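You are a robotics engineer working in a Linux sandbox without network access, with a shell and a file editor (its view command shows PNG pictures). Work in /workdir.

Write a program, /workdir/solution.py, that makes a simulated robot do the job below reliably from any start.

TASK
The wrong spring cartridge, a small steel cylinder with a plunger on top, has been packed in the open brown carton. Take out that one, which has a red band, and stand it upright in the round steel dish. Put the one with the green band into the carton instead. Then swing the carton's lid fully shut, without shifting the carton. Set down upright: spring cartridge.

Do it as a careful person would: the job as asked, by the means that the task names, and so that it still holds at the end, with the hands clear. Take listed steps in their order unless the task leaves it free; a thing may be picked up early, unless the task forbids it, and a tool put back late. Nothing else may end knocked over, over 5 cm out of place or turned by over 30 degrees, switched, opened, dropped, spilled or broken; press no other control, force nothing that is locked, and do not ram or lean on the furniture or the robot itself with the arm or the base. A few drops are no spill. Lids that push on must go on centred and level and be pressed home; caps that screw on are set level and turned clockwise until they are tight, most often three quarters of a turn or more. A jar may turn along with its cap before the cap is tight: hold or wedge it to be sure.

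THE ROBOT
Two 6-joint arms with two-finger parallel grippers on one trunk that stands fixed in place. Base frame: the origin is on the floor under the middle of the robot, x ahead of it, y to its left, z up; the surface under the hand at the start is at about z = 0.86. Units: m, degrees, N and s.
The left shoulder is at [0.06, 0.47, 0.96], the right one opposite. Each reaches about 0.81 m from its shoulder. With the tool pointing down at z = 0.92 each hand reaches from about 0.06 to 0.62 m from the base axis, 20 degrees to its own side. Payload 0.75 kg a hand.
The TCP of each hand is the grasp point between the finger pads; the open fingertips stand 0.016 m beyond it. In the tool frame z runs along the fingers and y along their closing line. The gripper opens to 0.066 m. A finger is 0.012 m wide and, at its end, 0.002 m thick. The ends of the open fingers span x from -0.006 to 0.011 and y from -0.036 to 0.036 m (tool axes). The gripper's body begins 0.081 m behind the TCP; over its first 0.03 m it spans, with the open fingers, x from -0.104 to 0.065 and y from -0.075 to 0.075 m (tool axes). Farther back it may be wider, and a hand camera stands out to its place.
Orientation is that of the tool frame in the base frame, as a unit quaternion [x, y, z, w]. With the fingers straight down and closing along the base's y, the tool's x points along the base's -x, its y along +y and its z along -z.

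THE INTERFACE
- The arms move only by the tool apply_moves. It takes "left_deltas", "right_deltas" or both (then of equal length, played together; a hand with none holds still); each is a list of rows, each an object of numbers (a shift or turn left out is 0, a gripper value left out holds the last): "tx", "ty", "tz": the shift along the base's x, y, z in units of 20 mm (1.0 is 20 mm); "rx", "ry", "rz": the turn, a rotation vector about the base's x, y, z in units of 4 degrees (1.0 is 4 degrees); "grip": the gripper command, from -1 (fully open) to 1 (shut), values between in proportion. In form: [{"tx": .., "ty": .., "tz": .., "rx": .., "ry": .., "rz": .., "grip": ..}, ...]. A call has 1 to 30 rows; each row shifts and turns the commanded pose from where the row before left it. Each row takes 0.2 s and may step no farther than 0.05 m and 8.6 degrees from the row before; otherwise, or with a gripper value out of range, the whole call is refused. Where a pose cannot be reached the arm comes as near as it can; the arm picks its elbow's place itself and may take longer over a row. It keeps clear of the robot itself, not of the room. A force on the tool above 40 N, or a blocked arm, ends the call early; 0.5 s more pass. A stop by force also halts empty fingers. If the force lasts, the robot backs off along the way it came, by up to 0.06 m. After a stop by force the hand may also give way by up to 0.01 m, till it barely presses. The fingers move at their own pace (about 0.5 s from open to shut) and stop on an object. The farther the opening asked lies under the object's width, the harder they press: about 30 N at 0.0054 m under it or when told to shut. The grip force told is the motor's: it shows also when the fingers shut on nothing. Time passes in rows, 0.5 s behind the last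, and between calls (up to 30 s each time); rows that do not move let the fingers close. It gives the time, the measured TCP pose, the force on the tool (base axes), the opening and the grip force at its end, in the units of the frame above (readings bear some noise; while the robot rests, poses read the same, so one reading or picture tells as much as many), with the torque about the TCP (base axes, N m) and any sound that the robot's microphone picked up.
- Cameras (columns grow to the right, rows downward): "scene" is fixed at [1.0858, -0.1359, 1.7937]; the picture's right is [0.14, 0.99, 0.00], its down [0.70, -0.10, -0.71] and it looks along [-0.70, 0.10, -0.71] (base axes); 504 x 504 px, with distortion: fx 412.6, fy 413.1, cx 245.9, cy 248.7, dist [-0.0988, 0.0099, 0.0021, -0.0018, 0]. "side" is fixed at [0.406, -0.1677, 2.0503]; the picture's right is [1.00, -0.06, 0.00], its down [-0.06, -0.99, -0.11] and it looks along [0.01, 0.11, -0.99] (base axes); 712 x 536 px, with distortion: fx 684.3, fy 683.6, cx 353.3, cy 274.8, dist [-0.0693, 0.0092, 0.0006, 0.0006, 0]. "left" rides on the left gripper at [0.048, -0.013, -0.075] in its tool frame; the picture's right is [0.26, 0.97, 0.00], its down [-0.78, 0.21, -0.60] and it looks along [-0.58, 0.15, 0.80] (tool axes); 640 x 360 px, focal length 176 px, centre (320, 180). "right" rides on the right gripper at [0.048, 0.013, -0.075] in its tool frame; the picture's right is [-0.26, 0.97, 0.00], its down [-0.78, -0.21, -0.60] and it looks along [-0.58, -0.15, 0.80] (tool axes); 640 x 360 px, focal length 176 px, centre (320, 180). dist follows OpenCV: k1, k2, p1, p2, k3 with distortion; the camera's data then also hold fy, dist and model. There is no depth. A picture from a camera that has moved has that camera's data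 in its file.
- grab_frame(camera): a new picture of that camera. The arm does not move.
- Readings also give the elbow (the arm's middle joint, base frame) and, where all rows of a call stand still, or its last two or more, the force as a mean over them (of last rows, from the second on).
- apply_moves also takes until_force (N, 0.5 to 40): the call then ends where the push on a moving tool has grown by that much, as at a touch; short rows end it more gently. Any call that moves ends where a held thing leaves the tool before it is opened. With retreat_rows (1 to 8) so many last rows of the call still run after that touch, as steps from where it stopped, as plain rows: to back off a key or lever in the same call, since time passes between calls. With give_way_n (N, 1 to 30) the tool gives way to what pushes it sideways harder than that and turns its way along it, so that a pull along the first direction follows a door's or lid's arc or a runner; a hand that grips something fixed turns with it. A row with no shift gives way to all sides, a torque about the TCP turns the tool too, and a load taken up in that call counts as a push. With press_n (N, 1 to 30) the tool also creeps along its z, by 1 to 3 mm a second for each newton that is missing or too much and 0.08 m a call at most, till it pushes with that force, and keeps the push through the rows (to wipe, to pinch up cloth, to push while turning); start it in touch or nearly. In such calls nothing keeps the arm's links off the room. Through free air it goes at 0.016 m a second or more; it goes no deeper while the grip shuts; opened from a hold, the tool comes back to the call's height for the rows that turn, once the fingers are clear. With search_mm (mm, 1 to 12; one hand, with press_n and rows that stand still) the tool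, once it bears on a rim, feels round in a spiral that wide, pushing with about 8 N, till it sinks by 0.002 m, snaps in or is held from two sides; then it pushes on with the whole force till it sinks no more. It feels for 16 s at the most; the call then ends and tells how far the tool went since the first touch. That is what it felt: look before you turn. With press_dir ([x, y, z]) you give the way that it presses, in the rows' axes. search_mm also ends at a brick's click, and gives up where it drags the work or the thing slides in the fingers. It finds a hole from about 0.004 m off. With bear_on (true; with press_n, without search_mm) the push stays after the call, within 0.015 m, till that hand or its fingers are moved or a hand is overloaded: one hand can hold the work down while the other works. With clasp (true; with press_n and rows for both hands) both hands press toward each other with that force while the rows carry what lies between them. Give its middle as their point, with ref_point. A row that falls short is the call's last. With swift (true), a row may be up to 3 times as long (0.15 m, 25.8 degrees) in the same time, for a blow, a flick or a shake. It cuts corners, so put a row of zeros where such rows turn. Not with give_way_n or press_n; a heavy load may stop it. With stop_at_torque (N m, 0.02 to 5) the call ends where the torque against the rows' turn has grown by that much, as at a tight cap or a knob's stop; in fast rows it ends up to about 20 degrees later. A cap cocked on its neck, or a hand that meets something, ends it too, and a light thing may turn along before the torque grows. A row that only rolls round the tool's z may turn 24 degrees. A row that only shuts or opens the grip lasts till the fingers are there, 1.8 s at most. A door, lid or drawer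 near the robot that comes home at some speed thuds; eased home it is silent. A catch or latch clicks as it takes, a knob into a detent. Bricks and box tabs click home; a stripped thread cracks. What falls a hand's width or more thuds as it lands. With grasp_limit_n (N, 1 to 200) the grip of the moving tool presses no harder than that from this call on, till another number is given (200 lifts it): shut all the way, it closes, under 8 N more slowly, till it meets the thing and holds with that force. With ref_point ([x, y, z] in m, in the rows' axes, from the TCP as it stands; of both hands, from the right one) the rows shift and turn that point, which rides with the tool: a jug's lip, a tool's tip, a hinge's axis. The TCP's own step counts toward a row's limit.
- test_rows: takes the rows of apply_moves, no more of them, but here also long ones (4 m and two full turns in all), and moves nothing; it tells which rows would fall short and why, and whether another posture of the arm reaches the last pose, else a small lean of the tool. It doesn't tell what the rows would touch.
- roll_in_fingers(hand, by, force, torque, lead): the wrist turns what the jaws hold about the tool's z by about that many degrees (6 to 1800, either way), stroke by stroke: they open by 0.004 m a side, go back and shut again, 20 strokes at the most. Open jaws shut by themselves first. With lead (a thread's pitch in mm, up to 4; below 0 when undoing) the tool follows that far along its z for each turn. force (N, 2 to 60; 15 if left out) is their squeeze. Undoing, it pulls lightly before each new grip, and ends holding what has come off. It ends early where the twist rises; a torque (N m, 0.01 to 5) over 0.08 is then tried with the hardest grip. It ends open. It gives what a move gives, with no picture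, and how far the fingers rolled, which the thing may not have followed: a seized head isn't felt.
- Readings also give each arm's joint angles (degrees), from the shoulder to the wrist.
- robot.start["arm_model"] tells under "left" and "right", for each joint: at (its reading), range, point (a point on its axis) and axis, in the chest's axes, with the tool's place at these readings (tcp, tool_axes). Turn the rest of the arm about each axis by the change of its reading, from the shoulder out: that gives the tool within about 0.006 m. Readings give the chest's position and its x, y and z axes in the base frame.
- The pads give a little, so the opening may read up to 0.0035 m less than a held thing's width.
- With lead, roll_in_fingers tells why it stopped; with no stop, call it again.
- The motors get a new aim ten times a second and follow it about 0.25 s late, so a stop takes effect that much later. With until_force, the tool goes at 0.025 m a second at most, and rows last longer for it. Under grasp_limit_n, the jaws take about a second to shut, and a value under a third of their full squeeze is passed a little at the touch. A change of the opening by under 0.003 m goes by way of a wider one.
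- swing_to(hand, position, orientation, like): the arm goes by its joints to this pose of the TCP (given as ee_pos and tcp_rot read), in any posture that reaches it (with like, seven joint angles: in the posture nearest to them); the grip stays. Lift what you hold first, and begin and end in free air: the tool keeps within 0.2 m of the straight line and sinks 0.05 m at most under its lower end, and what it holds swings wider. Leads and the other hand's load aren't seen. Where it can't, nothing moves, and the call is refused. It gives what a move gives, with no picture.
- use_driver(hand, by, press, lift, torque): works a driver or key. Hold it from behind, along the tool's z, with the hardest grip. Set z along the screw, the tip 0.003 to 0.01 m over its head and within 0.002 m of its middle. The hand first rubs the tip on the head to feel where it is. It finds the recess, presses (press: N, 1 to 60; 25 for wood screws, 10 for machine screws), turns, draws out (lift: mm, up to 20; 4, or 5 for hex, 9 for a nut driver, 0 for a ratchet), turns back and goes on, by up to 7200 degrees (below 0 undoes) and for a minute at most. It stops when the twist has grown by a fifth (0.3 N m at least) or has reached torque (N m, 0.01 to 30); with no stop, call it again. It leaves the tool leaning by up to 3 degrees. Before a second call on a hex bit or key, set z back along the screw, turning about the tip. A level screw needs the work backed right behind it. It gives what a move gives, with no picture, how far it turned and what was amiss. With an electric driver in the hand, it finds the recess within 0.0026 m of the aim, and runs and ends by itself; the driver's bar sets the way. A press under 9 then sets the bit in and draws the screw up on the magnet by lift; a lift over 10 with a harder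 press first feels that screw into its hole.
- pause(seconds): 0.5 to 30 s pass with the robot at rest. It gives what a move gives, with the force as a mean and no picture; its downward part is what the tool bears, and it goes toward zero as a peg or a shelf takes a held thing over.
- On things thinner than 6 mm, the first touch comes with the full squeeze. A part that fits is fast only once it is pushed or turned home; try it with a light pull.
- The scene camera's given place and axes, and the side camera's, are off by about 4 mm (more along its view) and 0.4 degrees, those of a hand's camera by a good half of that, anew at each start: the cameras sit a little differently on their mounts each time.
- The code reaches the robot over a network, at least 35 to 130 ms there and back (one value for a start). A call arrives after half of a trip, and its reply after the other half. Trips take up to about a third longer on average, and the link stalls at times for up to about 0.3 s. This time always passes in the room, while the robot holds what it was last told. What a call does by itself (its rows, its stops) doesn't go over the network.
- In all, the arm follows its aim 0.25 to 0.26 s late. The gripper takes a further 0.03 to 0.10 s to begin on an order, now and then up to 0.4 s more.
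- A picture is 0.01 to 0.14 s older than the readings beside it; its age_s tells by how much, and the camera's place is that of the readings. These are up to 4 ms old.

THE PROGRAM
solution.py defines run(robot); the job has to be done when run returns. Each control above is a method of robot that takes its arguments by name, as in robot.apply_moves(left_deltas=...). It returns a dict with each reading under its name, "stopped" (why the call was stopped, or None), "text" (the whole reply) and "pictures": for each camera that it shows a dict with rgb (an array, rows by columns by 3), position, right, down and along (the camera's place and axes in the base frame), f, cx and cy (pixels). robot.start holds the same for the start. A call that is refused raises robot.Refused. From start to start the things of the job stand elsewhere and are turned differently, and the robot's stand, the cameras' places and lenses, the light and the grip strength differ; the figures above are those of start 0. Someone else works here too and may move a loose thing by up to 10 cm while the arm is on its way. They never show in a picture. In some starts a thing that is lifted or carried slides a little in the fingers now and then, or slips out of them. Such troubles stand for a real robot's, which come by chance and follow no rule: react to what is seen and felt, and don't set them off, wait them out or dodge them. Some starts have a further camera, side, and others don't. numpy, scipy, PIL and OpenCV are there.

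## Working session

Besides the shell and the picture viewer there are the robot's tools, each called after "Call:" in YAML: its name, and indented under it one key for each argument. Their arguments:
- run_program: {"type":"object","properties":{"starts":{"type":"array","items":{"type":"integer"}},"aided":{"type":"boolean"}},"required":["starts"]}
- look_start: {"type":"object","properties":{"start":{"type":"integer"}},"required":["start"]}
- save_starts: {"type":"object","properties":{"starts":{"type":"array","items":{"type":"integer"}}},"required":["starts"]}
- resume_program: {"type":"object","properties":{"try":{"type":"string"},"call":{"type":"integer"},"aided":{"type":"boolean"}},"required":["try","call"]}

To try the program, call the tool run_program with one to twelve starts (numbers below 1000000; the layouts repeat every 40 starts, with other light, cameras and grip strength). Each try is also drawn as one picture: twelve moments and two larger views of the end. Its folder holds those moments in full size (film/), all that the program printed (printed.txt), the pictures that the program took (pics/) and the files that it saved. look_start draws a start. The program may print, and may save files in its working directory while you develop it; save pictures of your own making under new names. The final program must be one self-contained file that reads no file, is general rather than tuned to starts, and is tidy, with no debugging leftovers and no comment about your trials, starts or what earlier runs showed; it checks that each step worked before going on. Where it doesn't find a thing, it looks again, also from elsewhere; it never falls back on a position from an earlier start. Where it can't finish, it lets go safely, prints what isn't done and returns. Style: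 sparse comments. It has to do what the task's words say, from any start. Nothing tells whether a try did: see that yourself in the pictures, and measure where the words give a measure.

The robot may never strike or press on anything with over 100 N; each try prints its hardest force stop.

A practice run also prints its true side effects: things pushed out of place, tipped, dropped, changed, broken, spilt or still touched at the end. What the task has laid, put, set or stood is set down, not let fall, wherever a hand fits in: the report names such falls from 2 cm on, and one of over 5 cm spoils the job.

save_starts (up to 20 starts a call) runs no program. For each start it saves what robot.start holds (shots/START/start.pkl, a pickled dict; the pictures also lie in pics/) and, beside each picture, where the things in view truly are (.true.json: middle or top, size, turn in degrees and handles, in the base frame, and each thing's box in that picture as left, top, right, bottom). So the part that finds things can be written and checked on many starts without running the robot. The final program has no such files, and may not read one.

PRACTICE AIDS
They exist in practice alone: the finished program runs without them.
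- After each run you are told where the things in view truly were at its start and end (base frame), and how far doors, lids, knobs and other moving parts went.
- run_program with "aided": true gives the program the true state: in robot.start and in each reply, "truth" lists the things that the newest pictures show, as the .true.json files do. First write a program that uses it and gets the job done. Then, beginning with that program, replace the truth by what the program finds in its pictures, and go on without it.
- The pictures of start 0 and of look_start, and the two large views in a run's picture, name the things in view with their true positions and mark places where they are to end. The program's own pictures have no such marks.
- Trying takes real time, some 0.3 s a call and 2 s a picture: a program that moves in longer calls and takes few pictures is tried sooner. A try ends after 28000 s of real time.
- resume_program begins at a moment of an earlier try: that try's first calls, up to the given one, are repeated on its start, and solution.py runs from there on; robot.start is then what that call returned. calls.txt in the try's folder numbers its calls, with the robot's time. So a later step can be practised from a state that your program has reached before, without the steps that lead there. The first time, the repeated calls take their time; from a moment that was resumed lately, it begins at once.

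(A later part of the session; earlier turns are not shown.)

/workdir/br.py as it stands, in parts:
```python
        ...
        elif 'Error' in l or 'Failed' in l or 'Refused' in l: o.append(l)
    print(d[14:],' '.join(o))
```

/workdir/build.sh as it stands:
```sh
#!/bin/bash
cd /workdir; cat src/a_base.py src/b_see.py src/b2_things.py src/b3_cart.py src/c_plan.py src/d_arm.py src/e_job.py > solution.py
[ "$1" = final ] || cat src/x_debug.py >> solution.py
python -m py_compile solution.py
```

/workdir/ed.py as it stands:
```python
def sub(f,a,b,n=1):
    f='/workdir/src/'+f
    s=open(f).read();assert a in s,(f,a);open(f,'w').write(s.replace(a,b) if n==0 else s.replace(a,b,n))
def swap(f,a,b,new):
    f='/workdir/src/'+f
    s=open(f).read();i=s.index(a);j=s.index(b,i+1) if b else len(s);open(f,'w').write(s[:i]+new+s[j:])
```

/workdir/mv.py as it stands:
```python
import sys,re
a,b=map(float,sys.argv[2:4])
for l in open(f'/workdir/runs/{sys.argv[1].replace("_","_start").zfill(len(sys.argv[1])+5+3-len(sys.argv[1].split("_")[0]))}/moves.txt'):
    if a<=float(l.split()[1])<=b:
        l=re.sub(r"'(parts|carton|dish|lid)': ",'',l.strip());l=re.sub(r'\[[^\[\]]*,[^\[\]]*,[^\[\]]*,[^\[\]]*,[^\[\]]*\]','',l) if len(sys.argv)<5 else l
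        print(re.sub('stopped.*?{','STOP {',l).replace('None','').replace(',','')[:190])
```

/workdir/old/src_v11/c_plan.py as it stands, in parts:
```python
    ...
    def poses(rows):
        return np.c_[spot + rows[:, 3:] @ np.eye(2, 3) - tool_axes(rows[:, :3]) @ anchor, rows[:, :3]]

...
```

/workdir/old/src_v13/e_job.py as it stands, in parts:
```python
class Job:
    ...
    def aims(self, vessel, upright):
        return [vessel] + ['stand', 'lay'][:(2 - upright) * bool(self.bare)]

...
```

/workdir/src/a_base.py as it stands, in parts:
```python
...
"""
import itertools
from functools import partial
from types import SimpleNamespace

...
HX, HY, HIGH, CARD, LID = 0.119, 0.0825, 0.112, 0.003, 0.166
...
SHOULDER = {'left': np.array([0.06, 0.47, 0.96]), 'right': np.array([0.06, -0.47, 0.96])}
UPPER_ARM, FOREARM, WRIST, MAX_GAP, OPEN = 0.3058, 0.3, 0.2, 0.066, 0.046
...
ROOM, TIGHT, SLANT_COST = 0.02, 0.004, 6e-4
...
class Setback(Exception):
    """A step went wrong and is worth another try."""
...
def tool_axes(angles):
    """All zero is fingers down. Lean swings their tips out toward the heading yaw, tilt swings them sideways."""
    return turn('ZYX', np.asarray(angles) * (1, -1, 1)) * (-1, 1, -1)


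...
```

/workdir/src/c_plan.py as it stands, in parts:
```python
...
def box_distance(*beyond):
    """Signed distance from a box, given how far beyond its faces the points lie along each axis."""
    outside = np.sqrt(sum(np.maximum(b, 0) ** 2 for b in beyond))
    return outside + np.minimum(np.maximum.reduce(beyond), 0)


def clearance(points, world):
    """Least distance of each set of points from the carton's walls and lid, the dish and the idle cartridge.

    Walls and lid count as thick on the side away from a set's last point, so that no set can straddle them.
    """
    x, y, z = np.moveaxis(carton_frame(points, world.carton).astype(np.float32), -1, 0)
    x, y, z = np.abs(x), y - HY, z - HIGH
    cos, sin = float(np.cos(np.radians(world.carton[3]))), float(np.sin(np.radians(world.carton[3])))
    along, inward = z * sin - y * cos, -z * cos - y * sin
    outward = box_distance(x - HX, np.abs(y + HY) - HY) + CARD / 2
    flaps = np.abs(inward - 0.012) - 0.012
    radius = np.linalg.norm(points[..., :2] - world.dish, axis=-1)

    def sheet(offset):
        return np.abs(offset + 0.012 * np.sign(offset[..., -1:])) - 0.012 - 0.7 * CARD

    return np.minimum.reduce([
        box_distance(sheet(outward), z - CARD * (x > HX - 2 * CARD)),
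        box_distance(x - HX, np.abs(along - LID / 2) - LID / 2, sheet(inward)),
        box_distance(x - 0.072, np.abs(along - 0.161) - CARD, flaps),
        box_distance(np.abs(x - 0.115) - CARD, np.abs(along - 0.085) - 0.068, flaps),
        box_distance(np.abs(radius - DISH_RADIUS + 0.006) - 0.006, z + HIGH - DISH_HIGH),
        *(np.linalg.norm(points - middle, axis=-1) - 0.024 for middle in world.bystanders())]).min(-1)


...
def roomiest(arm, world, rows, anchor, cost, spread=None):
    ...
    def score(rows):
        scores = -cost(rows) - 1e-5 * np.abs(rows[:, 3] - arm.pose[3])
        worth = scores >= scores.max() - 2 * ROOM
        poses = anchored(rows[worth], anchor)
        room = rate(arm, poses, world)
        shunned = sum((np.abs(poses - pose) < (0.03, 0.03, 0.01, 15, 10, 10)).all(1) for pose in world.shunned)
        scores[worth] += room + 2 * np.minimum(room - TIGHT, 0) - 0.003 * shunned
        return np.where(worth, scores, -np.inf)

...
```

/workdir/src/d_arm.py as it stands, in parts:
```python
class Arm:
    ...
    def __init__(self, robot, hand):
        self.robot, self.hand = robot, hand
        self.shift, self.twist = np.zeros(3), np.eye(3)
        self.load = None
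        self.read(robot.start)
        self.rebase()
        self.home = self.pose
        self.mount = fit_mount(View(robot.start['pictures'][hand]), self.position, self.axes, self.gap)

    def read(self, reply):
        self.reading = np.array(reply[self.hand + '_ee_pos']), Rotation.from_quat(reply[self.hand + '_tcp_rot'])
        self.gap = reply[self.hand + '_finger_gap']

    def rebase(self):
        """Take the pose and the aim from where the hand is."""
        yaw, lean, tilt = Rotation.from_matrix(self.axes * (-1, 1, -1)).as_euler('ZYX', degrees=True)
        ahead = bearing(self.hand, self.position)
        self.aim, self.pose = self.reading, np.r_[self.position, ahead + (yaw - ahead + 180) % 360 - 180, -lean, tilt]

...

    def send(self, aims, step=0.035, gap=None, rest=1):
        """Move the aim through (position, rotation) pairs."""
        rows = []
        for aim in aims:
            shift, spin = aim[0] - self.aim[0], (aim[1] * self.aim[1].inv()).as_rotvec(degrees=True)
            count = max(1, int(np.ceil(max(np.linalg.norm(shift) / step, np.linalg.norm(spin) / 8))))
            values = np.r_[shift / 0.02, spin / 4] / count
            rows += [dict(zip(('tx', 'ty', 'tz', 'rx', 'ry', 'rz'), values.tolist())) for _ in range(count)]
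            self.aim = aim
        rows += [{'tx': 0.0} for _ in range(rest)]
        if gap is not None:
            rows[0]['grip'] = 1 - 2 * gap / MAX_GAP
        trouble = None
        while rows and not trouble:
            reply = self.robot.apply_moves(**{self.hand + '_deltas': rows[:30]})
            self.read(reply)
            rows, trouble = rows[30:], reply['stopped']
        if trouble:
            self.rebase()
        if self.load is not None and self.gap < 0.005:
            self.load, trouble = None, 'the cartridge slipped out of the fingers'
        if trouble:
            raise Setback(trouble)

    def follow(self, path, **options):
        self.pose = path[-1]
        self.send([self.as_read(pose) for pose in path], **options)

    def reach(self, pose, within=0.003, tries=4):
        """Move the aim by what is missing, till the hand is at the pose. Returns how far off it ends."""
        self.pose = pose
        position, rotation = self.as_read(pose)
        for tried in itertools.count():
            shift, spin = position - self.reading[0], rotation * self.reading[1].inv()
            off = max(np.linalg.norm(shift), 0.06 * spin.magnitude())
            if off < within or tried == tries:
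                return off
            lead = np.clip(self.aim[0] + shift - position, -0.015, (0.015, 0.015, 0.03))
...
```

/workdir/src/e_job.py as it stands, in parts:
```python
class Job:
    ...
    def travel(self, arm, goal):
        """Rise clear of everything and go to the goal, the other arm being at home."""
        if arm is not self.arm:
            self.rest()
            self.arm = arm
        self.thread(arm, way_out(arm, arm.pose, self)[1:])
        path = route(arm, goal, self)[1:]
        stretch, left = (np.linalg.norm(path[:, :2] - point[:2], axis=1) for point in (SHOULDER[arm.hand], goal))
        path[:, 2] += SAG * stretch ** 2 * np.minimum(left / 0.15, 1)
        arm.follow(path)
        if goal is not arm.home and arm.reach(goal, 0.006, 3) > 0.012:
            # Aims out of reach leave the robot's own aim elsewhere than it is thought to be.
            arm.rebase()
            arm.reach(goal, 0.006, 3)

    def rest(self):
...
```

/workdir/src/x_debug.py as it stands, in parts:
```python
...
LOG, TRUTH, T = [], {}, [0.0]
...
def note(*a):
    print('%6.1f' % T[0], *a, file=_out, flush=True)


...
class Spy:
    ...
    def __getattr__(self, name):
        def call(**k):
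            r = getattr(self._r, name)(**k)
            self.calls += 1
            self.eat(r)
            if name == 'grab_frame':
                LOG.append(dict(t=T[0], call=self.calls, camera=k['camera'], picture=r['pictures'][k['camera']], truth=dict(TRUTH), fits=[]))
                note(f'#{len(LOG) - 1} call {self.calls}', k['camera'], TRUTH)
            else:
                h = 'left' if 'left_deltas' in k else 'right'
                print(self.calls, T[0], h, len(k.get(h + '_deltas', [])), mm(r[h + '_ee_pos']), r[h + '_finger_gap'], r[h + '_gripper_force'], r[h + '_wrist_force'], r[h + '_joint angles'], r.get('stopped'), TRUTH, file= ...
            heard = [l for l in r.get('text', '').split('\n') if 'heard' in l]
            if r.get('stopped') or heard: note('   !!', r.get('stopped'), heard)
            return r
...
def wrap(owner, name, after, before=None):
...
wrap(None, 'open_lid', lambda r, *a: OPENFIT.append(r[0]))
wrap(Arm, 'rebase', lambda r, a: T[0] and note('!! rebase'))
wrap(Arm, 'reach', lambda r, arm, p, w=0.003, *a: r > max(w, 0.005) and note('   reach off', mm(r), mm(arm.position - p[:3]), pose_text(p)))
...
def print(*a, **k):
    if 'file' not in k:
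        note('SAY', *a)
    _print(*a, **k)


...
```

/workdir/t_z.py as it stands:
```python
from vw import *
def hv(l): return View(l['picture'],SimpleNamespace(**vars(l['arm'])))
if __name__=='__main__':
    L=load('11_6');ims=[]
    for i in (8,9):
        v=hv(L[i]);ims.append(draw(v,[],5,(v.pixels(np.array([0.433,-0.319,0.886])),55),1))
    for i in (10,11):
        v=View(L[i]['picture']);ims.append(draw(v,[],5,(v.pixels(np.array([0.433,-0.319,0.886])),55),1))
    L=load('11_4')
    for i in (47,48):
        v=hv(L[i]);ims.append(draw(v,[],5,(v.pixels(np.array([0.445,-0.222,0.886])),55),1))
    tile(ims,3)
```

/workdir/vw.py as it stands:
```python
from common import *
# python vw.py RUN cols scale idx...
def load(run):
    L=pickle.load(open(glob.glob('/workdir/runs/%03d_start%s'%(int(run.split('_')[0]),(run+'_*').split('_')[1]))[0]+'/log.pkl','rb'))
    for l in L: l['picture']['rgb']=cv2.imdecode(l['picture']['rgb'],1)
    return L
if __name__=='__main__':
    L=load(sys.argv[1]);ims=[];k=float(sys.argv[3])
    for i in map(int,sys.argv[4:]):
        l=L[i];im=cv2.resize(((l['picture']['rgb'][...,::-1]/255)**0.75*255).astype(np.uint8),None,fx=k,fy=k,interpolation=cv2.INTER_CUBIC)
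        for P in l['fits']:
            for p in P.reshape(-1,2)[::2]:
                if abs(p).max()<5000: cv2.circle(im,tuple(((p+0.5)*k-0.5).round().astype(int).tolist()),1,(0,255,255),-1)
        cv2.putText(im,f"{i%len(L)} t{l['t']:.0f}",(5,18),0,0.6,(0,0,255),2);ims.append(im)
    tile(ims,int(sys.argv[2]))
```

```bash
cd /workdir && python mv.py 26_89 100 160 | cut -c1-170; python br.py 26_89 118 160 | cut -c1-150;  python vw.py 26_89 2 0.9 13 15 17 18
```

```text
58 100.5 right 2 [486 -58 968] 0.046 0.1 [-2.9 -2.9 1.8]   {[([520 -52 876] 0) ([344 -227 873] 0)] [493 -283] [500 0 0.0] 110.1}
59 101.7 right 3 [490 -59 955] 0.046 0.0 [4.7 6.0 7.5]   {[([520 -52 876] 0) ([344 -227 873] 0)] [493 -283] [500 0 0.0] 110.1}
61 103.8 right 3 [503 -56 939] 0.046 0.0 [-2.1 -1.3 5.1]   {[([520 -52 876] 0) ([344 -227 873] 0)] [493 -283] [500 0 0.0] 110.1}
62 105.0 right 3 [503 -56 921] 0.046 0.1 [-21.1 -21.3 -4.4]   {[([520 -52 876] 0) ([344 -227 873] 0)] [493 -283] [500 0 0.0] 110.1}
63 106.0 right 2 [504 -56 925] 0.046 0.0 [-20.4 -21.8 -5.3]   {[([520 -52 876] 0) ([344 -227 873] 0)] [493 -283] [500 0 0.0] 110.1}
64 107.2 right 3 [515 -52 914] 0.046 0.0 [-9.1 -9.3 0.5]   {[([522 -48 876] 0) ([344 -227 873] 0)] [493 -283] [502 4 1.0] 110.5}
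65 108.2 right 2 [514 -52 911] 0.046 0.0 [-0.8 -0.1 3.1]   {[([522 -48 876] 0) ([344 -227 873] 0)] [493 -283] [502 4 1.0] 110.5}
67 110.2 right 2 [516 -52 908] 0.046 0.1 [-22.4 -23.3 -1.4]   {[([522 -48 876] 0) ([344 -227 873] 0)] [493 -283] [502 4 1.0] 111.9}
68 111.2 right 2 [519 -50 909] 0.0461 0.5 [-20.3 -20.9 1.1]   {[([524 -47 876] 0) ([344 -227 873] 0)] [493 -283] [503 6 1.0] 112.1}
70 118.2 right 3 [519 -50 909] 0.0179 33.7 [-6.4 -7.1 5.1]   {[([524 -46 879] 14) ([344 -227 873] 0)] [493 -283] [497 17 5.0] 114.0}
71 120.0 right 3 [511 -48 910] 0.0175 33.2 [22.0 20.2 3.8]   {[([516 -44 879] 15) ([344 -227 873] 0)] [493 -283] [492 20 2.0] 115.3}
72 121.2 right 3 [503 -49 911] 0.0172 33.2 [24.5 24.1 -1.5]   {[([509 -45 880] 16) ([344 -227 873] 0)] [493 -283] [487 20 1.0] 116.7}
73 122.4 right 3 [503 -49 916] 0.017 32.3 [-5.2 -4.6 -11.7]   {[([509 -45 885] 17) ([344 -227 873] 0)] [493 -283] [488 20 0.0] 116.8}
74 123.3 right 2 [508 -47 919] 0.017 33.2 [18.8 19.6 -1.8]   {[([515 -42 887] 18) ([344 -227 873] 0)] [493 -283] [493 22 0.0] 116.9}
75 124.5 right 3 [508 -48 929] 0.017 33.7 [-0.6 -0.1 -12.2]   {[([514 -43 897] 18) ([344 -227 873] 0)] [493 -283] [492 21 0.0] 116.9}
76 125.5 right 2 [508 -48 934] 0.017 33.1 [26.9 28.8 0.6]   {[([514 -43 903] 18) ([344 -227 873] 0)] [493 -283] [492 22 0.0] 116.9}
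77 126.7 right 2 [507 -49 933] 0.017 32.4 [13.5 14.5 -3.6]   {[([514 -44 902] 18) ([344 -227 873] 0)] [493 -283] [492 21 0.0] 116.9}
78 127.7 right 2 [508 -49 934] 0.017 33.5 [11.2 12.0 -4.9]   {[([514 -44 903] 18) ([344 -227 873] 0)] [493 -283] [491 21 0.0] 117.0}
79 128.9 right 3 [508 -49 954] 0.017 33.3 [-11.0 -11.2 -11.7]   {[([514 -44 923] 19) ([344 -227 873] 0)] [493 -283] [491 20 0.0] 117.0}
80 130.1 right 3 [508 -48 958] 0.017 33.1 [3.3 3.1 -9.3]   {[([515 -44 927] 18) ([344 -227 873] 0)] [493 -283] [492 21 0.0] 117.0}
81 131.1 right 2 [508 -48 963] 0.017 32.7 [27.9 28.4 3.4]   {[([516 -43 932] 19) ([344 -227 873] 0)] [493 -283] [492 21 0.0] 117.1}
82 132.1 right 2 [508 -48 963] 0.017 33.2 [27.5 28.1 2.5]   {[([516 -43 932] 19) ([344 -227 873] 0)] [493 -283] [492 21 0.0] 117.1}
83 133.1 right 2 [506 -50 962] 0.017 32.7 [-3.0 -2.6 -10.6]   {[([514 -45 931] 19) ([344 -227 873] 0)] [493 -283] [490 19 0.0] 117.1}
84 134.2 right 3 [508 -48 975] 0.017 33.4 [11.1 12.2 -5.0]   {[([517 -44 943] 19) ([344 -227 873] 0)] [493 -283] [492 21 0.0] 117.1}
85 135.2 right 2 [507 -47 978] 0.017 33.0 [25.7 27.6 3.9]   {[([517 -42 947] 20) ([344 -227 873] 0)] [493 -283] [491 22 0.0] 117.2}
86 136.2 right 2 [507 -48 979] 0.017 32.9 [24.9 26.8 3.5]   {[([516 -43 948] 20) ([344 -227 873] 0)] [493 -283] [490 21 0.0] 117.2}
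87 137.2 right 2 [506 -48 980] 0.017 33.0 [25.3 28.0 4.2]   {[([516 -44 949] 20) ([344 -227 873] 0)] [493 -283] [490 21 0.0] 117.2}
88 138.4 right 3 [508 -46 989] 0.017 32.7 [4.0 4.2 -6.9]   {[([518 -41 958] 20) ([344 -227 873] 0)] [493 -283] [486 22 5.0] 117.3}
89 139.4 right 2 [509 -42 995] 0.017 33.0 [25.8 27.9 4.8]   {[([520 -36 964] 21) ([344 -227 873] 0)] [493 -283] [486 25 5.0] 117.3}
90 140.4 right 2 [508 -42 994] 0.017 32.8 [6.3 7.2 -6.6]   {[([518 -37 963] 21) ([344 -227 873] 0)] [493 -283] [485 24 5.0] 117.3}
91 141.3 right 2 [507 -44 994] 0.017 33.2 [7.5 8.3 -7.2]   {[([517 -38 963] 21) ([344 -227 873] 0)] [493 -283] [484 23 5.0] 117.3}
92 142.5 right 3 [ 518  -36 1019] 0.017 33.4 [9.4 10.5 1.2]   {[([528 -29 989] 24) ([344 -227 873] 0)] [493 -283] [488 28 10.0] 117.4}
93 143.7 right 2 [ 515  -39 1020] 0.017 33.2 [2.6 2.4 -9.2]   {[([526 -32 989] 24) ([344 -227 873] 0)] [493 -283] [485 25 11.0] 117.4}
94 144.7 right 2 [ 514  -39 1021] 0.017 33.0 [4.6 2.5 -9.1]   {[([524 -31 990] 23) ([344 -227 873] 0)] [493 -283] [483 25 11.0] 117.4}
95 145.7 right 2 [ 514  -38 1025] 0.017 33.1 [24.9 27.5 7.9]   {[([525 -31 994] 24) ([344 -227 873] 0)] [493 -283] [484 26 11.0] 117.4}
96 146.9 right 3 [ 506  -36 1040] 0.017 32.9 [24.1 25.5 5.0]   {[([516 -28 1010] 25) ([344 -227 873] 0)] [493 -283] [470 24 16.0] 117.5}
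97 148.1 right 3 [ 501  -42 1051] 0.017 32.9 [-2.3 -3.2 -13.7]   {[([511 -34 1021] 23) ([344 -227 873] 0)] [493 -283] [464 18 16.0] 117.5}
98 149.1 right 2 [ 503  -41 1056] 0.017 32.8 [22.1 23.2 8.2]   {[([513 -33 1026] 24) ([344 -227 873] 0)] [493 -283] [467 20 16.0] 117.5}
99 151.7 right 10 [ 485 -284 1036] 0.0169 32.9 [18.6 10.2 3.5]   {[([488 -279 1004] 13) ([344 -227 873] 0)] [493 -283] [462 -213 4.0] 117.6}
100 152.9 right 3 [ 482 -285 1057] 0.0169 33.7 [18.7 9.7 4.7]   {[([487 -279 1025] 14) ([344 -227 873] 0)] [493 -283] [460 -214 4.0] 117.6}
102 154.5 right 2 [ 481 -287 1052] 0.0169 33.2 [-11.9 -4.2 -7.1]   {[([485 -282 1020] 13) ([344 -227 873] 0)] [493 -283] [458 -217 5.0] 117.7}
103 155.4 right 2 [ 483 -286 1053] 0.0169 32.9 [-14.1 -6.3 -9.2]   {[([487 -280 1021] 14) ([344 -227 873] 0)] [493 -283] [460 -215 4.0] 117.7}
104 157.1 right 5 [ 481 -287 1011] 0.0169 32.9 [3.1 1.3 4.7]   {[([485 -282 979] 13) ([344 -227 873] 0)] [493 -283] [458 -217 4.0] 117.8}
106 159.0 right 4 [ 482 -287  966] 0.0169 33.0 [3.6 0.7 5.0]   {[([486 -282 934] 13) ([344 -227 873] 0)] [493 -283] [459 -217 4.0] 117.8}
 118.2 grip 0 0.0179 [519 -50 907]
 118.2 BEGIN put
 118.2    drop dish 20 [ 484 -284  919][183 -15   0]
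 118.2    drop dish 20 [ 484 -284  919][183 -15   0]
 118.2    way [ 484 -284  919][183 -15   0] [ 484 -284 1054][183 -15   0] [20 20 20 20 20 20 20 20 20 20]
 118.2    way [519 -48 908][183 -15  -5] [ 501  -41 1058][193 -27  -7] [ 0  1  1  1  1  1  8 17 20 20 20]
 123.3    reach off 6 [ 1  1 -6] [507 -48 923][178 -15  -5]
 127.7    reach off 6 [ 0 -1 -6] [507 -48 938][178 -15  -5]
 133.1    reach off 7 [-1 -1 -7] [507 -48 968][178 -18  -5]
 137.2    reach off 5 [-1  0 -5] [507 -48 983][178 -21  -5]
 141.3    reach off 6 [-1  0 -6] [507 -43 998][183 -24  -5]
 149.1    route right [ 484 -284 1054][183 -15   0] 10 20
 152.9 #18 call 101 right {[([487, -279, 1025], 14), ([344, -227, 873], 0)], [493, -283], [460, -214, 4.0], 117.6}
 152.9    at [ 482 -285 1055] want [ 484 -284 1054][183 -15   0] dz -2 E [-1.6  2.2  1. ] gap 0.0169
 152.9    hand [-3 -2  0] [ 0.6  0.6 -0. ] 0.31
 152.9    drop dish 20 [ 485 -284  921][183 -15   0]
 152.9    way [ 485 -284  921][183 -15   0] [ 485 -284 1056][183 -15   0] [20 20 20 20 20 20 20 20 20 20]
 152.9    route right [ 485 -284 1056][183 -15   0] 2 20
 157.1 #19 call 105 right {[([485, -282, 979], 13), ([344, -227, 873], 0)], [493, -283], [458, -217, 4.0], 117.8}
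 157.1    at [ 481 -287 1009] want [ 485 -284 1011][183 -15   0] dz -2 E [-1.6  2.2  1. ] gap 0.0169
 157.1    hand [-6 -1  4] [ 0.   0.3 -0. ] 0.36
 157.1    hand [-5  1  6] [-0.5  0.5  0. ] 0.38
 159.0 #20 call 107 right {[([486, -282, 934], 13), ([344, -227, 873], 0)], [493, -283], [459, -217, 4.0], 117.8}
 159.0    at [ 482 -287  964] want [ 485 -284  966][183 -15   0] dz -2 E [-1.6  2.2  1. ] gap 0.0169
 159.0    hand [-4 -3  1] [ 0.3  0.1 -0. ] 0.41
 159.0    hand [-5  1 12] [ 0.   0.2 -0. ] 0.39
 159.0 SAY Trying again: the dish is not where it was.
 159.0 BEGIN survey
 159.0 #21 call 108 scene {[([486, -282, 934], 13), ([344, -227, 873], 0)], [493, -283], [459, -217, 4.0], 117.9}
 159.0 #22 call 109 side {[([486, -282, 934], 13), ([344, -227, 873], 0)], [493, -283], [459, -217, 4.0], 117.9}
 159.0 carton [ 414 -227] [  1. 126.] 0.32
 159.0 dish [ 414 -233] 0.21
 159.0    way [ 485 -284  966][183 -15   0] [ 485 -284 1056][183 -15   0] [20 20 20 20 20 20 20]
```

View /workdir/v/a.png

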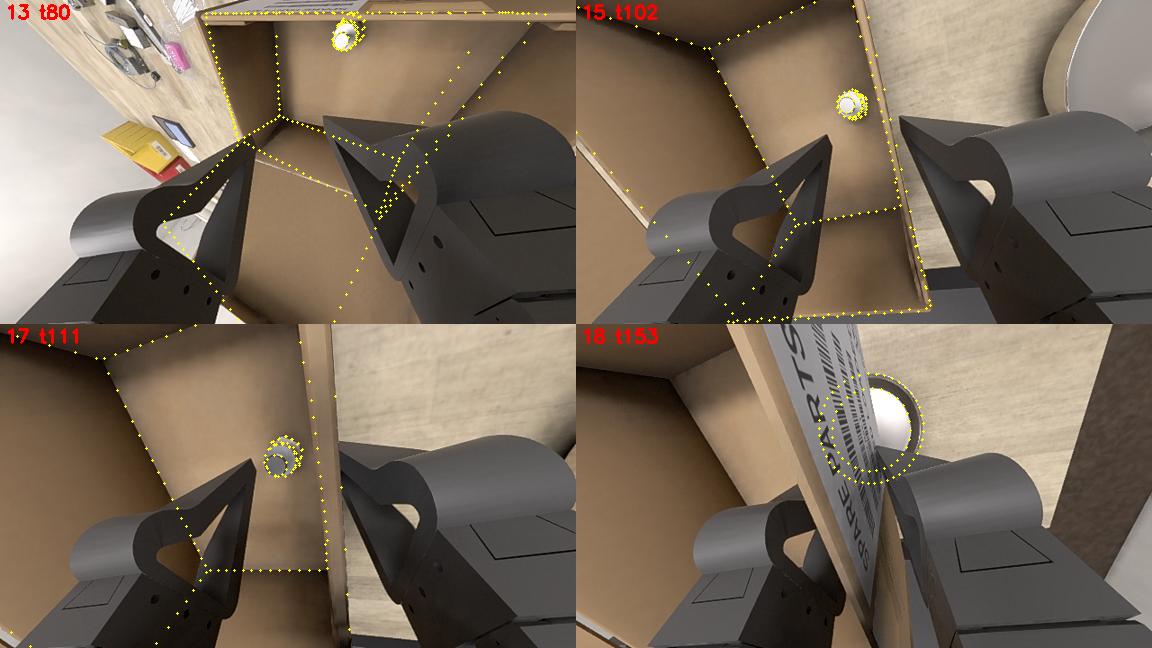

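```bash
cd /workdir && python br.py 26_87 | sed 's/stopped in row . (right hand): the force on the tool pa[a-z ]*/F40/g; s/stopped in row . (right hand): the force on the to/F40/g' | cut -c560-1200; for s in 49 87; do grep -B1 "stopped" runs/026_start$s/moves.txt | sed -E "s/stopped in (row .).*/STOP \1/; s/None.*//; s/,//g" | cut -c1-130; done; python br.py 26_87 255 310 | grep -E "touch|grip|#|cart|found" | cut -c1-130
```

```text
carton' 4 355:pick gap0.0212 378:put carton touch 0 load ([12, -1, 26], 40) 406:!!F40406:!!rebase 406:<F40> 409:!!F40409:!!rebase 409:<F40> 410:!!F40410:!!rebase 410:<F40> 413:!!F40413:!!rebase 413:<F40> 415:!!F40415:!!rebase 415:<F40> 418:!!F40418:!!rebase 418:<F40> 455:swing_lid lidseen 3.0 3.9 open 0.29 485:press_lid 495:!!None ['heard: thud'] touch 5 load None lidseen 0.0 -0.0 open 0.28 512:<Done.> 512 DONE 351 {[([451, -201, 887], 0)], [453, -201], [450, 51, 0.0], -0.0}
30 40.1 right 2 [497   4 904] 0.0211 25.1 [4.6 6.0 -6.3] [50.7 54.4 0.0 35.1 -11.4 71.5 1.8] 
31 41.4 right 2 [496   7 907] 0.0211 24.9 [11.2 14.7 4.0] [50.6 53.6 0.0 36.1 -10.8 70.2 1.8] STOP row 2
34 45.5 right 3 [502  16 921] 0.0211 24.8 [-14.4 -15.3 -3.2] [50.1 53.5 0.0 34.3 -8.6 68.7 -3.5] 
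35 46.7 right 3 [502  16 921] 0.0211 24.7 [-20.2 -24.0 -5.2] [50.5 52.7 0.0 36.3 -10.2 67.0 1.1] STOP row 3
--
39 52.1 right 2 [500  13 922] 0.0211 24.8 [17.2 21.2 -0.6] [50.5 52.7 0.0 35.6 -10.0 68.6 0.7] 
40 53.4 right 3 [500  12 928] 0.0211 25.1 [-14.3 -17.5 -3.9] [50.4 51.7 0.0 36.5 -9.9 68.5 0.7] STOP row 3
23 36.4 right 2 [454  63 926] 0.0461 0.0 [3.6 5.7 4.3] [58.3 55.6 0.0 30.4 -17.0 70.2 4.6] 
24 37.6 right 3 [444  52 888] 0.0461 0.1 [-9.4 -15.4 -2.4] [57.9 54.5 0.0 38.6 -15.1 67.1 -0.3] STOP row 3
--
27 41.1 right 2 [454  68 912] 0.0461 0.0 [19.1 28.9 2.4] [56.2 54.5 0.0 34.8 -8.9 64.8 -8.7] 
28 42.0 right 2 [454  67 912] 0.0461 0.0 [-3.0 -6.5 -1.5] [56.2 54.0 0.0 35.7 -9.1 64.3 -8.6] STOP row 2
29 43.4 right 3 [456  69 909] 0.0461 0.0 [21.4 32.5 2.1] [56.8 53.9 0.0 37.1 -11.8 62.1 -2.3] 
30 44.8 right 3 [455  70 926] 0.0461 0.2 [-11.8 -18.8 -4.8] [56.9 52.2 0.0 37.6 -12.1 62.0 -1.8] STOP row 3
--
243 340.1 right 3 [276 -83 906] 0.013 20.2 [3.1 4.3 6.2] [62.0 8.9 0.0 113.3 -5.0 33.0 -0.7] 
244 342.7 right 11 [278 -81 995] 0.0 15.5 [2.4 4.5 7.0] [61.9 2.7 0.0 103.0 -3.7 49.7 -2.3] STOP row 8
--
286 405.1 right 3 [448  75 907] 0.0461 0.1 [-3.1 -4.3 0.5] [54.1 58.6 0.0 26.9 1.7 70.1 -14.0] 
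287 406.4 right 4 [443  70 895] 0.0461 0.1 [-21.5 -29.4 -3.5] [54.6 55.5 0.0 35.2 0.3 65.4 -11.3] STOP row 3
288 407.7 right 3 [445  75 895] 0.0461 0.1 [7.4 10.9 0.3] [54.4 55.7 0.0 35.2 1.5 63.5 -12.0] 
289 409.2 right 3 [447  75 897] 0.0461 0.1 [3.8 5.2 1.4] [54.3 55.6 0.0 35.2 1.0 63.4 -11.7] STOP row 3
290 410.9 right 3 [447  78 888] 0.0461 0.0 [14.7 20.9 3.0] [54.3 55.4 0.0 37.5 1.8 59.9 -11.7] STOP row 3
291 412.2 right 3 [449  85 901] 0.0461 0.0 [-13.6 -17.7 -5.9] [53.5 55.5 0.0 35.6 5.8 60.1 -18.7] 
292 413.4 right 3 [451  84 903] 0.0461 0.1 [-0.8 -2.4 1.5] [53.0 53.5 0.0 39.8 7.2 56.4 -19.9] STOP row 3
293 414.7 right 3 [449  80 898] 0.0461 0.1 [19.6 26.2 0.7] [54.0 53.4 0.0 40.3 3.2 56.9 -12.7] 
294 415.7 right 3 [449  81 906] 0.0461 0.0 [-9.9 -14.3 -2.2] [54.0 52.4 0.0 40.9 3.2 56.5 -12.6] STOP row 3
--
296 418.3 right 3 [447  78 910] 0.0461 0.0 [23.1 32.1 0.8] [54.0 52.3 0.0 40.1 3.3 58.4 -12.6] 
297 418.9 right 2 [447  78 911] 0.0461 0.0 [-0.9 -2.8 -0.5] [54.0 52.1 0.0 40.2 3.1 58.4 -12.6] STOP row 1
 257.1 #41 call 182 right {[([451, -201, 887], 0), ([315, -242, 873], 0)], [453, -201], [449, 50, 0.0], 110.3}
 257.1    cart [ 318 -242  876] moved [0 0 0] axis [ 2. -3. 57.] fit 0.7 red -0.23
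 259.4 #42 call 185 right {[([451, -201, 887], 0), ([315, -242, 873], 0)], [453, -201], [449, 50, 0.0], 110.3}
 259.4    cart [ 319 -241  876] moved [0 0 0] axis [ 2. -2. 57.] fit 0.7 red -0.25
 261.1 grip 0 0.0217 [ 319 -241  891]
 271.4 #43 call 191 right {[([451, -201, 887], 0), ([276, -81, 1037], 4)], [453, -201], [449, 50, 0.0], 110.3}
 271.4    cart [ 280  -79 1040] moved [ 0  1 -1] axis [-0.  3. 57.] fit 0.68 red -0.34
 279.6 #44 call 198 right {[([451, -201, 887], 0), ([276, -84, 961], 1)], [453, -201], [449, 50, 0.0], 110.3}
 279.6    cart [280 -83 960] moved [ 0 -1 -3] axis [ 1. -4. 57.] fit 0.67 red -0.35
 285.2 #45 call 204 right {[([451, -201, 887], 0), ([277, -81, 925], 1)], [453, -201], [449, 50, 0.0], 110.3}
 285.2    cart [281 -79 925] moved [0 0 0] axis [ 0. -4. 57.] fit 0.65 red -0.35
 287.8 #46 call 207 right {[([451, -201, 887], 0), ([277, -83, 895], 1)], [453, -201], [449, 50, 0.0], 110.3}
 287.8    cart [280 -80 894] moved [ 0  0 -1] axis [ 0. -5. 57.] fit 0.63 red -0.32
 289.1 touch 14 load ([0, 0, 20], 2)
 290.4 grip 0.046 0.0464 [279 -81 909]
 303.3 #47 call 219 scene {[([451, -201, 887], 0), ([278, -85, 873], 0)], [453, -201], [449, 50, 0.0], 110.3}
 303.3 #48 call 220 side {[([451, -201, 887], 0), ([278, -85, 873], 0)], [453, -201], [449, 50, 0.0], 110.3}
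 303.3 carton [446  50] [  0.4 108. ] 0.77
```

```bash
cd /workdir && python mv.py 26_87 225 292 | cut -c1-60 | awk '{printf "%s | ", $0} NR%2==0 {print ""}' | cut -c1-130 | tail -22; cat > solution.py <<'E'
import numpy as np
def run(robot):
    s = np.array(robot.start['right_ee_pos'])
    def go(*rows):
        nonlocal s
        r = robot.apply_moves(right_deltas=[dict(zip(('tx', 'ty', 'tz'), [v / 20 for v in row])) for row in rows] + [{'tx': 0.0}])
        s = s + np.sum(rows, 0) / 1000
        extra = [l for l in r['text'].split('\n') if not l.startswith(('left', 'right_', 'chest', 't:', 'right joints'))]
        print(len(rows), s.round(3), np.round(r['right_ee_pos'], 3), r['right_joint angles'][3], r['stopped'], extra, r['t'])
        return r
    r = go((0, 0, 20), (0, 0, 20))
    print([k for k in r if not k.startswith('left')])
    go((0, 0, 15))
    go((0, 0, 15))
    go((0, 0, 15))
    go((0, 0, 15))
    go((-20, -20, 0), (-20, -20, 0), (-20, -20, 0))
    go((-20, -20, -20), (-20, -20, -20), (-20, -20, -20))
    go(*[(20, 20, 0)] * 6)
    go(*[(0, 0, 20)] * 4, *[(0, 0, -20)] * 4)
    go((0, 0, 0))
    go(*[(-20, -20, 0)] * 6)
E
```

```text
157 226.3 right 11 [ 301 -470 1175] 0.0464 0.1 [-9.1 0.6 -12 | 160 230.7 right 9 [ 254 -300 1037] 0.0464 0.2 [9.4 6.6 7.1]  | 
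161 231.8 right 3 [ 252 -301 1025] 0.0464 0.1 [5.6 8.1 7.2]  | 163 238.3 right 3 [ 251 -302 1023] 0.0464 0.2 [2.6 6.1 3.8]  | 
164 240.6 right 6 [ 324 -241 1039] 0.0464 0.1 [-9.4 -10.2 -9 | 165 241.8 right 3 [ 325 -240 1030] 0.0464 0.0 [1.4 1.2 6.8]  | 
167 243.7 right 2 [ 321 -236 1031] 0.0464 0.1 [-2.4 -4.1 -8. | 168 244.6 right 2 [ 321 -235 1030] 0.0464 0.0 [8.8 7.9 6.4]  | 
169 246.1 right 5 [ 320 -235 1000] 0.0464 0.1 [1.0 1.4 8.6]  | 170 247.3 right 3 [ 320 -237  984] 0.0464 0.0 [-0.2 0.5 6.0] | 
172 249.0 right 4 [ 321 -235  957] 0.0464 0.0 [1.3 2.2 8.0]  | 173 250.1 right 3 [ 320 -238  940] 0.0464 0.1 [1.8 2.2 7.3]  | 
175 251.8 right 4 [ 322 -235  911] 0.0464 0.1 [1.5 2.1 7.8]  | 176 253.0 right 3 [ 320 -239  897] 0.0464 0.1 [1.7 1.7 5.7]  | 
178 254.3 right 2 [ 320 -240  896] 0.0464 0.1 [-0.1 0.8 5.2] | 179 255.2 right 2 [ 320 -240  896] 0.0464 0.1 [0.2 0.4 4.6]  | 
180 256.2 right 2 [ 320 -240  895] 0.0464 0.0 [0.3 1.3 5.4]  | 181 257.1 right 2 [ 320 -240  895] 0.0464 0.1 [1.9 1.1 5.4]  | 
183 258.4 right 2 [ 320 -240  893] 0.0464 0.0 [4.5 4.4 5.9]  | 184 259.4 right 2 [ 320 -240  893] 0.0464 0.0 [-5.2 -4.4 0.4 | 
186 261.1 right 3 [ 319 -241  893] 0.0217 19.9 [-6.8 -6.2 2. | 187 264.6 right 12 [ 324 -237 1059] 0.0217 20.3 [0.1 0.9 -10 | 
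188 269.1 right 20 [ 282  -78 1071] 0.0217 20.1 [-10.5 -23.4 | 189 270.3 right 3 [ 281  -76 1044] 0.0215 19.6 [11.3 24.6 7. | 
190 271.4 right 3 [ 280  -81 1058] 0.0215 19.5 [11.4 23.3 8. | 192 273.1 right 2 [ 280  -80 1071] 0.0215 20.0 [-11.4 -20.1  | 
193 274.2 right 3 [ 283  -79 1045] 0.0215 20.0 [10.7 23.2 6. | 194 275.4 right 3 [ 281  -82 1059] 0.0215 19.5 [8.1 16.3 2.2 | 
195 277.3 right 7 [281 -79 999] 0.0215 19.7 [3.1 5.0 6.6]    | 196 278.5 right 3 [279 -83 969] 0.0215 20.2 [10.3 20.8 1.8]  | 
197 279.6 right 3 [280 -84 981] 0.0212 20.6 [5.0 9.7 -3.8]   | 199 281.0 right 2 [281 -80 980] 0.0212 20.2 [8.7 14.3 3.7]   | 
200 281.9 right 2 [280 -82 975] 0.0212 20.3 [3.5 5.7 1.2]    | 201 283.1 right 3 [280 -82 965] 0.0212 20.3 [2.6 2.9 6.5]    | 
202 284.0 right 2 [280 -82 957] 0.0212 20.1 [-4.1 -7.6 -0.4] | 203 285.2 right 3 [280 -80 945] 0.0212 19.9 [2.3 3.3 7.2]    | 
205 286.6 right 3 [280 -81 930] 0.0212 19.4 [1.7 3.9 7.3]    | 206 287.8 right 3 [279 -82 915] 0.0212 20.2 [1.8 3.9 6.6]    | 
208 289.1 right 2 [279 -81 911] 0.0212 20.3 [0.8 2.7 6.0]    | 209 290.4 right 3 [279 -81 911] 0.0464 0.1 [1.9 3.9 6.2]   { | 
210 291.6 right 3 [278 -85 913] 0.0464 0.0 [-6.3 -9.5 -6.5]  | 
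```

Call:
resume_program:
  try: "020_start45"
  call: 5

```text
start 45: the program ran to its end; ended at 23 s after 11 calls; force stops 0; side effects: none; picture: runs/027_start45/film.png
truly, at the start (base frame, m): spring cartridge middle [0.55, 0.051, 0.876], turned -90.0 degrees; dish top [0.553, -0.142, 0.874], turned -77.0 degrees; spring cartridge middle [0.357, -0.235, 0.873], turned -18.0 degrees; parts carton middle [0.55, 0.05, 0.916], turned 0.0 degrees; carton lid middle [0.55, 0.161, 1.054], turned to 110.1 degrees (shut 0.0, open 175.0); cartridge plunger middle [0.357, -0.235, 0.892], slid to -0.0 (shut 0.0, open 0.009); carton tuck flap middle [0.55, 0.177, 1.128], turned to -4.0 degrees (shut -4.0, open 35.0); lifting lever middle [0.679, 0.321, 1.044], turned to 0.0 degrees (shut 0.0, open 30.0); gauge zero key middle [0.679, 0.385, 0.985], slid to -0.0 (shut 0.0, open 0.002); gauge spindle middle [0.689, 0.385, 0.998], slid to -0.0 (shut 0.0, open 0.03)
truly, at the end (base frame, m): spring cartridge middle [0.55, 0.051, 0.876], turned -90.0 degrees; dish top [0.553, -0.142, 0.874], turned -77.0 degrees; spring cartridge middle [0.357, -0.235, 0.873], turned -18.0 degrees; parts carton middle [0.55, 0.05, 0.916], turned 0.0 degrees; carton lid middle [0.55, 0.161, 1.054], turned to 110.1 degrees (shut 0.0, open 175.0); cartridge plunger middle [0.357, -0.235, 0.892], slid to -0.0 (shut 0.0, open 0.009); steel parts dish middle [0.553, -0.142, 0.881], turned -77.0 degrees; cartridge plunger middle [0.55, 0.051, 0.895], slid to -0.0 (shut 0.0, open 0.009); carton tuck flap middle [0.55, 0.177, 1.128], turned to -4.0 degrees (shut -4.0, open 35.0); lifting lever middle [0.679, 0.321, 1.044], turned to 0.0 degrees (shut 0.0, open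 30.0); gauge zero key middle [0.679, 0.385, 0.985], slid to -0.0 (shut 0.0, open 0.002); gauge spindle middle [0.689, 0.385, 0.998], slid to -0.0 (shut 0.0, open 0.03); bagged timing belt middle [0.716, -0.258, 0.867], turned -11.0 degrees; short adjusting bolt middle [0.74, -0.19, 0.863], turned -112.0 degrees; long adjusting screw middle [0.758, -0.156, 0.866], turned -33.0 degrees; hex spring post middle [0.746, -0.196, 0.863], turned -109.0 degrees
truly, parts that move: carton lid turns from 0 (shut) to 175 (open) degrees: 110.1 at the start, 110.1 to 110.1 on the way, 110.1 at the end; cartridge plunger slides from 0 (shut) to 9 (open) mm: -0 at the start, -0 to -0 on the way, -0 at the end; carton tuck flap turns from -4 (shut) to 35 (open) degrees: -4 at the start, -4 to -4 on the way, -4 at the end; lifting lever turns from 0 (shut) to 30 (open) degrees: 0 at the start, 0 to 0 on the way, 0 at the end; gauge zero key slides from 0 (shut) to 2 (open) mm: -0 at the start, -0 to -0 on the way, -0 at the end; gauge spindle slides from 0 (shut) to 30 (open) mm: -0 at the start, -0 to -0 on the way, -0 at the end
2 [ 0.488 -0.004  1.064] [ 0.488 -0.004  1.065] 33.8 None [] 9.7
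['stopped', 'text', 't', 'right_ee_pos', 'right_tcp_rot', 'right_wrist_force', 'right_ft_torque', 'right_finger_gap', 'right_gripper_force', 'right_joint angles', 'right_elbow', "right joints allow a turn about the tool's z of", 'chest position', 'chest axes', 'pictures']
1 [ 0.488 -0.004  1.078] [ 0.489 -0.003  1.08 ] 24.2 None [] 10.7
1 [ 0.488 -0.004  1.094] [ 0.489 -0.004  1.09 ] 13.4 None ['right hand out of reach, approached as far as the arm can: row 1 (row 1: the arm is stretched; short by 0.006 m and 0.0 degrees)'] 11.5
1 [ 0.488 -0.004  1.108] [ 0.488 -0.004  1.091] 13.1 None ['right hand out of reach, approached as far as the arm can: row 1 (row 1: the arm is stretched; short by 0.012 m and 0.0 degrees)'] 12.3
1 [ 0.488 -0.004  1.123] [ 0.488 -0.005  1.093] 12.5 None ['right hand out of reach, approached as far as the arm can: row 1 (row 1: the arm is stretched; short by 0.013 m and 0.0 degrees)'] 13.1
3 [ 0.428 -0.064  1.123] [ 0.431 -0.064  1.08 ] 67.4 None [] 14.7
3 [ 0.368 -0.124  1.063] [ 0.37  -0.124  1.026] 99.9 None [] 16.1
6 [ 0.488 -0.004  1.063] [ 0.484 -0.008  1.034] 48.4 None [] 18.1
8 [ 0.488 -0.004  1.063] [ 0.487 -0.007  1.098] 13.0 None ['right hand out of reach, approached as far as the arm can: row 4 (row 4: the arm is stretched; short by 0.016 m and 0.0 degrees)'] 19.5
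1 [ 0.488 -0.004  1.063] [ 0.486 -0.007  1.098] 12.8 None [] 20.5
6 [ 0.368 -0.124  1.063] [ 0.371 -0.126  1.091] 89.6 None [] 22.7
```

```bash
cd /workdir && python - <<'E'
from ed import *
sub('a_base.py','import itertools\n','import itertools\nimport re\n')
swap('d_arm.py','    def send(','    def follow(','''    def send(self, aims, step=0.035, gap=None, rest=1):
        """Move the aim through (position, rotation) pairs, passing over those that are out of reach."""
        rows, begun = [], []
        for i, aim in enumerate(aims):
            shift, spin = aim[0] - self.aim[0], (aim[1] * self.aim[1].inv()).as_rotvec(degrees=True)
            count = max(1, int(np.ceil(max(np.linalg.norm(shift) / step, np.linalg.norm(spin) / 8))))
            values = np.r_[shift / 0.02, spin / 4] / count
            rows += [dict(zip(('tx', 'ty', 'tz', 'rx', 'ry', 'rz'), values.tolist())) for _ in range(count)]
            begun += [i + 1] * count
            self.aim = aim
        rows += [{'tx': 0.0} for _ in range(rest)]
        if gap is not None:
            rows[0]['grip'] = 1 - 2 * gap / MAX_GAP
        for start in range(0, len(rows), 30):
            reply = self.robot.apply_moves(**{self.hand + '_deltas': rows[start:start + 30]})
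            self.read(reply)
            self.check(reply['stopped'])
            short = re.search(r'out of reach.*?row (\\d+)', reply['text'])
            if short and start + int(short[1]) <= len(begun):
                self.aim = self.reading
                return self.send(aims[begun[start + int(short[1]) - 1]:], step, None, rest)

    def check(self, stopped):
        if stopped:
            self.rebase()
            self.strained |= 'force' in stopped
        if self.load is not None and self.gap < 0.005:
            self.load, stopped = None, 'the cartridge slipped out of the fingers'
        if stopped:
            raise Setback(stopped)

    def settle(self):
        """In free air the robot's own aim lies close over the hand, whatever stops have done to the reckoning."""
        lead = np.clip(self.aim[0] - self.reading[0], (-0.008, -0.008, 0), (0.008, 0.008, 0.025))
        self.aim = self.reading[0] + lead, self.aim[1]

''')
sub('d_arm.py',"        self.load = None\n","        self.load, self.strained = None, False\n")
sub('e_job.py',"""        if goal is not arm.home and arm.reach(goal, 0.006, 3) > 0.012:
            # Aims out of reach leave the robot's own aim elsewhere than it is thought to be.
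            arm.rebase()
            arm.reach(goal, 0.006, 3)
""","""        arm.settle()
        if goal is not arm.home:
            arm.reach(goal, 0.006, 3)
""")
swap('c_plan.py','''    def sheet(offset):''','''        box_distance(x - 0.072''','''    def sheet(offset, side, backing):
        return np.abs(offset + backing * np.sign(side)) - backing - 0.7 * CARD

    return np.minimum.reduce([
        box_distance(sheet(outward, outward[..., -1:], 1), z - CARD * (np.abs(x - HX) < 2 * CARD)),
        box_distance(x - HX, np.abs(along - LID / 2) - LID / 2, sheet(inward, inward.mean(-1, keepdims=True), 0.012)),
''')
sub('c_plan.py',"Walls and lid count as thick on the side away from a set's last point, so that no set can straddle them.",
 "Beyond the walls, as seen from a set's last point, all counts as solid, so that no set can straddle them.")
sub('c_plan.py',"""        scores[worth] += room + 2 * np.minimum(room - TIGHT, 0) - 0.003 * shunned
""","""        # Near full stretch, the joints' friction reads as a force that can stop the arm.
        span = np.linalg.norm(poses[:, :3] - WRIST * tool_axes(poses[:, 3:])[..., 2] - SHOULDER[arm.hand], axis=1)
        scores[worth] += room + 2 * np.minimum(room - TIGHT, 0) - 0.003 * shunned - 0.4 * arm.strained * np.maximum(span - 0.55, 0)
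""")
sub('x_debug.py',"            heard = [","            if 'out of reach' in r.get('text', ''): note('!! short', re.search('can: (.*)', r['text'])[1][:60])\n            heard = [")
sub('x_debug.py',"wrap(Arm, 'rebase', lambda r, a: T[0] and note('!! rebase'))","")
E
sed -i "s/^    print(d\[14:\],' '.join(o))/    print(d[14:],re.sub(r'(\\\\d+):!!stopped in row[^<]*<stopped in row[^>]*force[^>]*>',r'\\\\1:F40',' '.join(o)).replace(\"'\",''))/" br.py; tail -1 br.py; ./build.sh; sed -n '/^def clearance/,/^def posture/p' src/c_plan.py; cat t_mc.py; python br.py 26_49 | cut -c1-200
```

```text
    print(d[14:],re.sub(r'(\d+):!!stopped in row[^<]*<stopped in row[^>]*force[^>]*>',r'\1:F40',' '.join(o)).replace("'",''))
def clearance(points, world):
    """Least distance of each set of points from the carton's walls and lid, the dish and the idle cartridge.

    Beyond the walls, as seen from a set's last point, all counts as solid, so that no set can straddle them.
    """
    x, y, z = np.moveaxis(carton_frame(points, world.carton).astype(np.float32), -1, 0)
    x, y, z = np.abs(x), y - HY, z - HIGH
    cos, sin = float(np.cos(np.radians(world.carton[3]))), float(np.sin(np.radians(world.carton[3])))
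    along, inward = z * sin - y * cos, -z * cos - y * sin
    outward = box_distance(x - HX, np.abs(y + HY) - HY) + CARD / 2
    flaps = np.abs(inward - 0.012) - 0.012
    radius = np.linalg.norm(points[..., :2] - world.dish, axis=-1)

    def sheet(offset, side, backing):
        return np.abs(offset + backing * np.sign(side)) - backing - 0.7 * CARD

    return np.minimum.reduce([
        box_distance(sheet(outward, outward[..., -1:], 1), z - CARD * (np.abs(x - HX) < 2 * CARD)),
        box_distance(x - HX, np.abs(along - LID / 2) - LID / 2, sheet(inward, inward.mean(-1, keepdims=True), 0.012)),
        box_distance(x - 0.072, np.abs(along - 0.161) - CARD, flaps),
        box_distance(np.abs(x - 0.115) - CARD, np.abs(along - 0.085) - 0.068, flaps),
        box_distance(np.abs(radius - DISH_RADIUS + 0.006) - 0.006, z + HIGH - DISH_HIGH),
        *(np.linalg.norm(points - middle, axis=-1) - 0.024 for middle in world.bystanders())]).min(-1)


def posture(hand, position, axes):
from t_map import *
def cases(part,parts,n=5):
    for s in range(part,40,parts):
        rng=np.random.default_rng(s);st,th=shot(s);j=job(*th['parts carton'][:2]);j.dish=th['dish'][:2]
        j.views=[View(st['pictures'][c]) for c in ('scene','side') if c in st['pictures']];j.bare=bare_spots(j.views,j)
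        k=0
        while k<n:
            a,r=rng.uniform(0,2*np.pi),rng.uniform(0.05,0.1);d=r*np.array([np.cos(a),np.sin(a),0])
            if abs(d[0])>0.1 or abs(d[1])>0.064: continue
            k+=1
            P={c:SimpleNamespace(middle=j.resting_at(th[c]+d*(c=='red')),axis=UP,upright=True) for c in ('red','green')};j.parts=P;j.colour='red'
            yield s,j,P['red'],d
if __name__=='__main__':
    for s,j,p,d in cases(int(sys.argv[1]),2):
        t=time.time();r=j.choose(p,'dish')
        if r is None: print(s,j.carton[:2].round(2),(d[:2]*1000).round(),'NONE',flush=True);continue
        arm,plan,aim=r;rt,pose=plan()
        print(s,j.carton[:2].round(2),(d[:2]*1000).round(),arm.hand[0],'H' if plan.args[2] else 'B',aim,'rating %.0f'%(rt*1000),'room %.0f'%(1000*rate(arm,pose[None],j)[0]),pose[3:].round(),'%.0fs'%(time.time()-t),flush=True)
026_start49 choose r body dish 7 9:pick gap0.0211 36:put dish 41:F40 41:put dish 46:F40 46:put dish 53:F40 53:put dish touch 0 load ([3, 0, 14], 14) choose r head carton 10 114:pick gap0.0131 134:put 
```

```bash
cd /workdir && sed -n 1,14p t_map.py; grep -c strained t_map.py; cat t_c.py | head -20
```

```text
from common import *
import sys
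class R: start={'pictures':{},**{h+k:v for h,s in (('right',-1),('left',1)) for k,v in (('_ee_pos',[0.3,0.47*s,1.158]),('_tcp_rot',[0,1,0,0]),('_finger_gap',0.066))}}
fit_mount=lambda *a:np.zeros(3)
R.start=shot(0)[0]
def job(cx,cy):
    j=Job(R);j.carton=np.array([cx,cy,0,110.]);j.dish=np.array([0.47,-0.33]);j.colour='red';return j
if __name__=='__main__':
  for c in sys.argv[1:]:
    cx,cy=map(float,c.split(','));j=job(cx,cy);print(c)
    xs=(-0.1,-0.09,-0.075,-0.06,-0.03,0,0.03,0.06,0.09)
    print('    ',' '.join('%9d'%(x*1000) for x in xs))
    for dy in (0.06,0.045,0.03,0,-0.03,-0.045,-0.06):
        o=[]
0
from t_z import *
# python t_c.py RUN:idx:part ...   crops round true part with last fits
ims=[]
for a in sys.argv[1:]:
    run,i,p=a.split(':');l=load(run)[int(i)];v=hv(l)
    c=v.pixels(np.array(l['truth']['parts'][int(p)][0])/1000)
    F=[P for P in l['fits'] if len(P)<200 and np.linalg.norm(P.mean(0)-c)<40]
    if F: c=F[0].mean(0)
    r=48;k=4;im=draw(v,[],k,(c,r),1);o=np.array(c).round().astype(int)-r;im2=im.copy()
    for P in F[:1]:
        for q in P: cv2.circle(im2,tuple(((q-o+0.5)*k-0.5).round().astype(int).tolist()),1,(0,255,255),-1)
    ims+=[im,im2]
tile(ims,4)
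```

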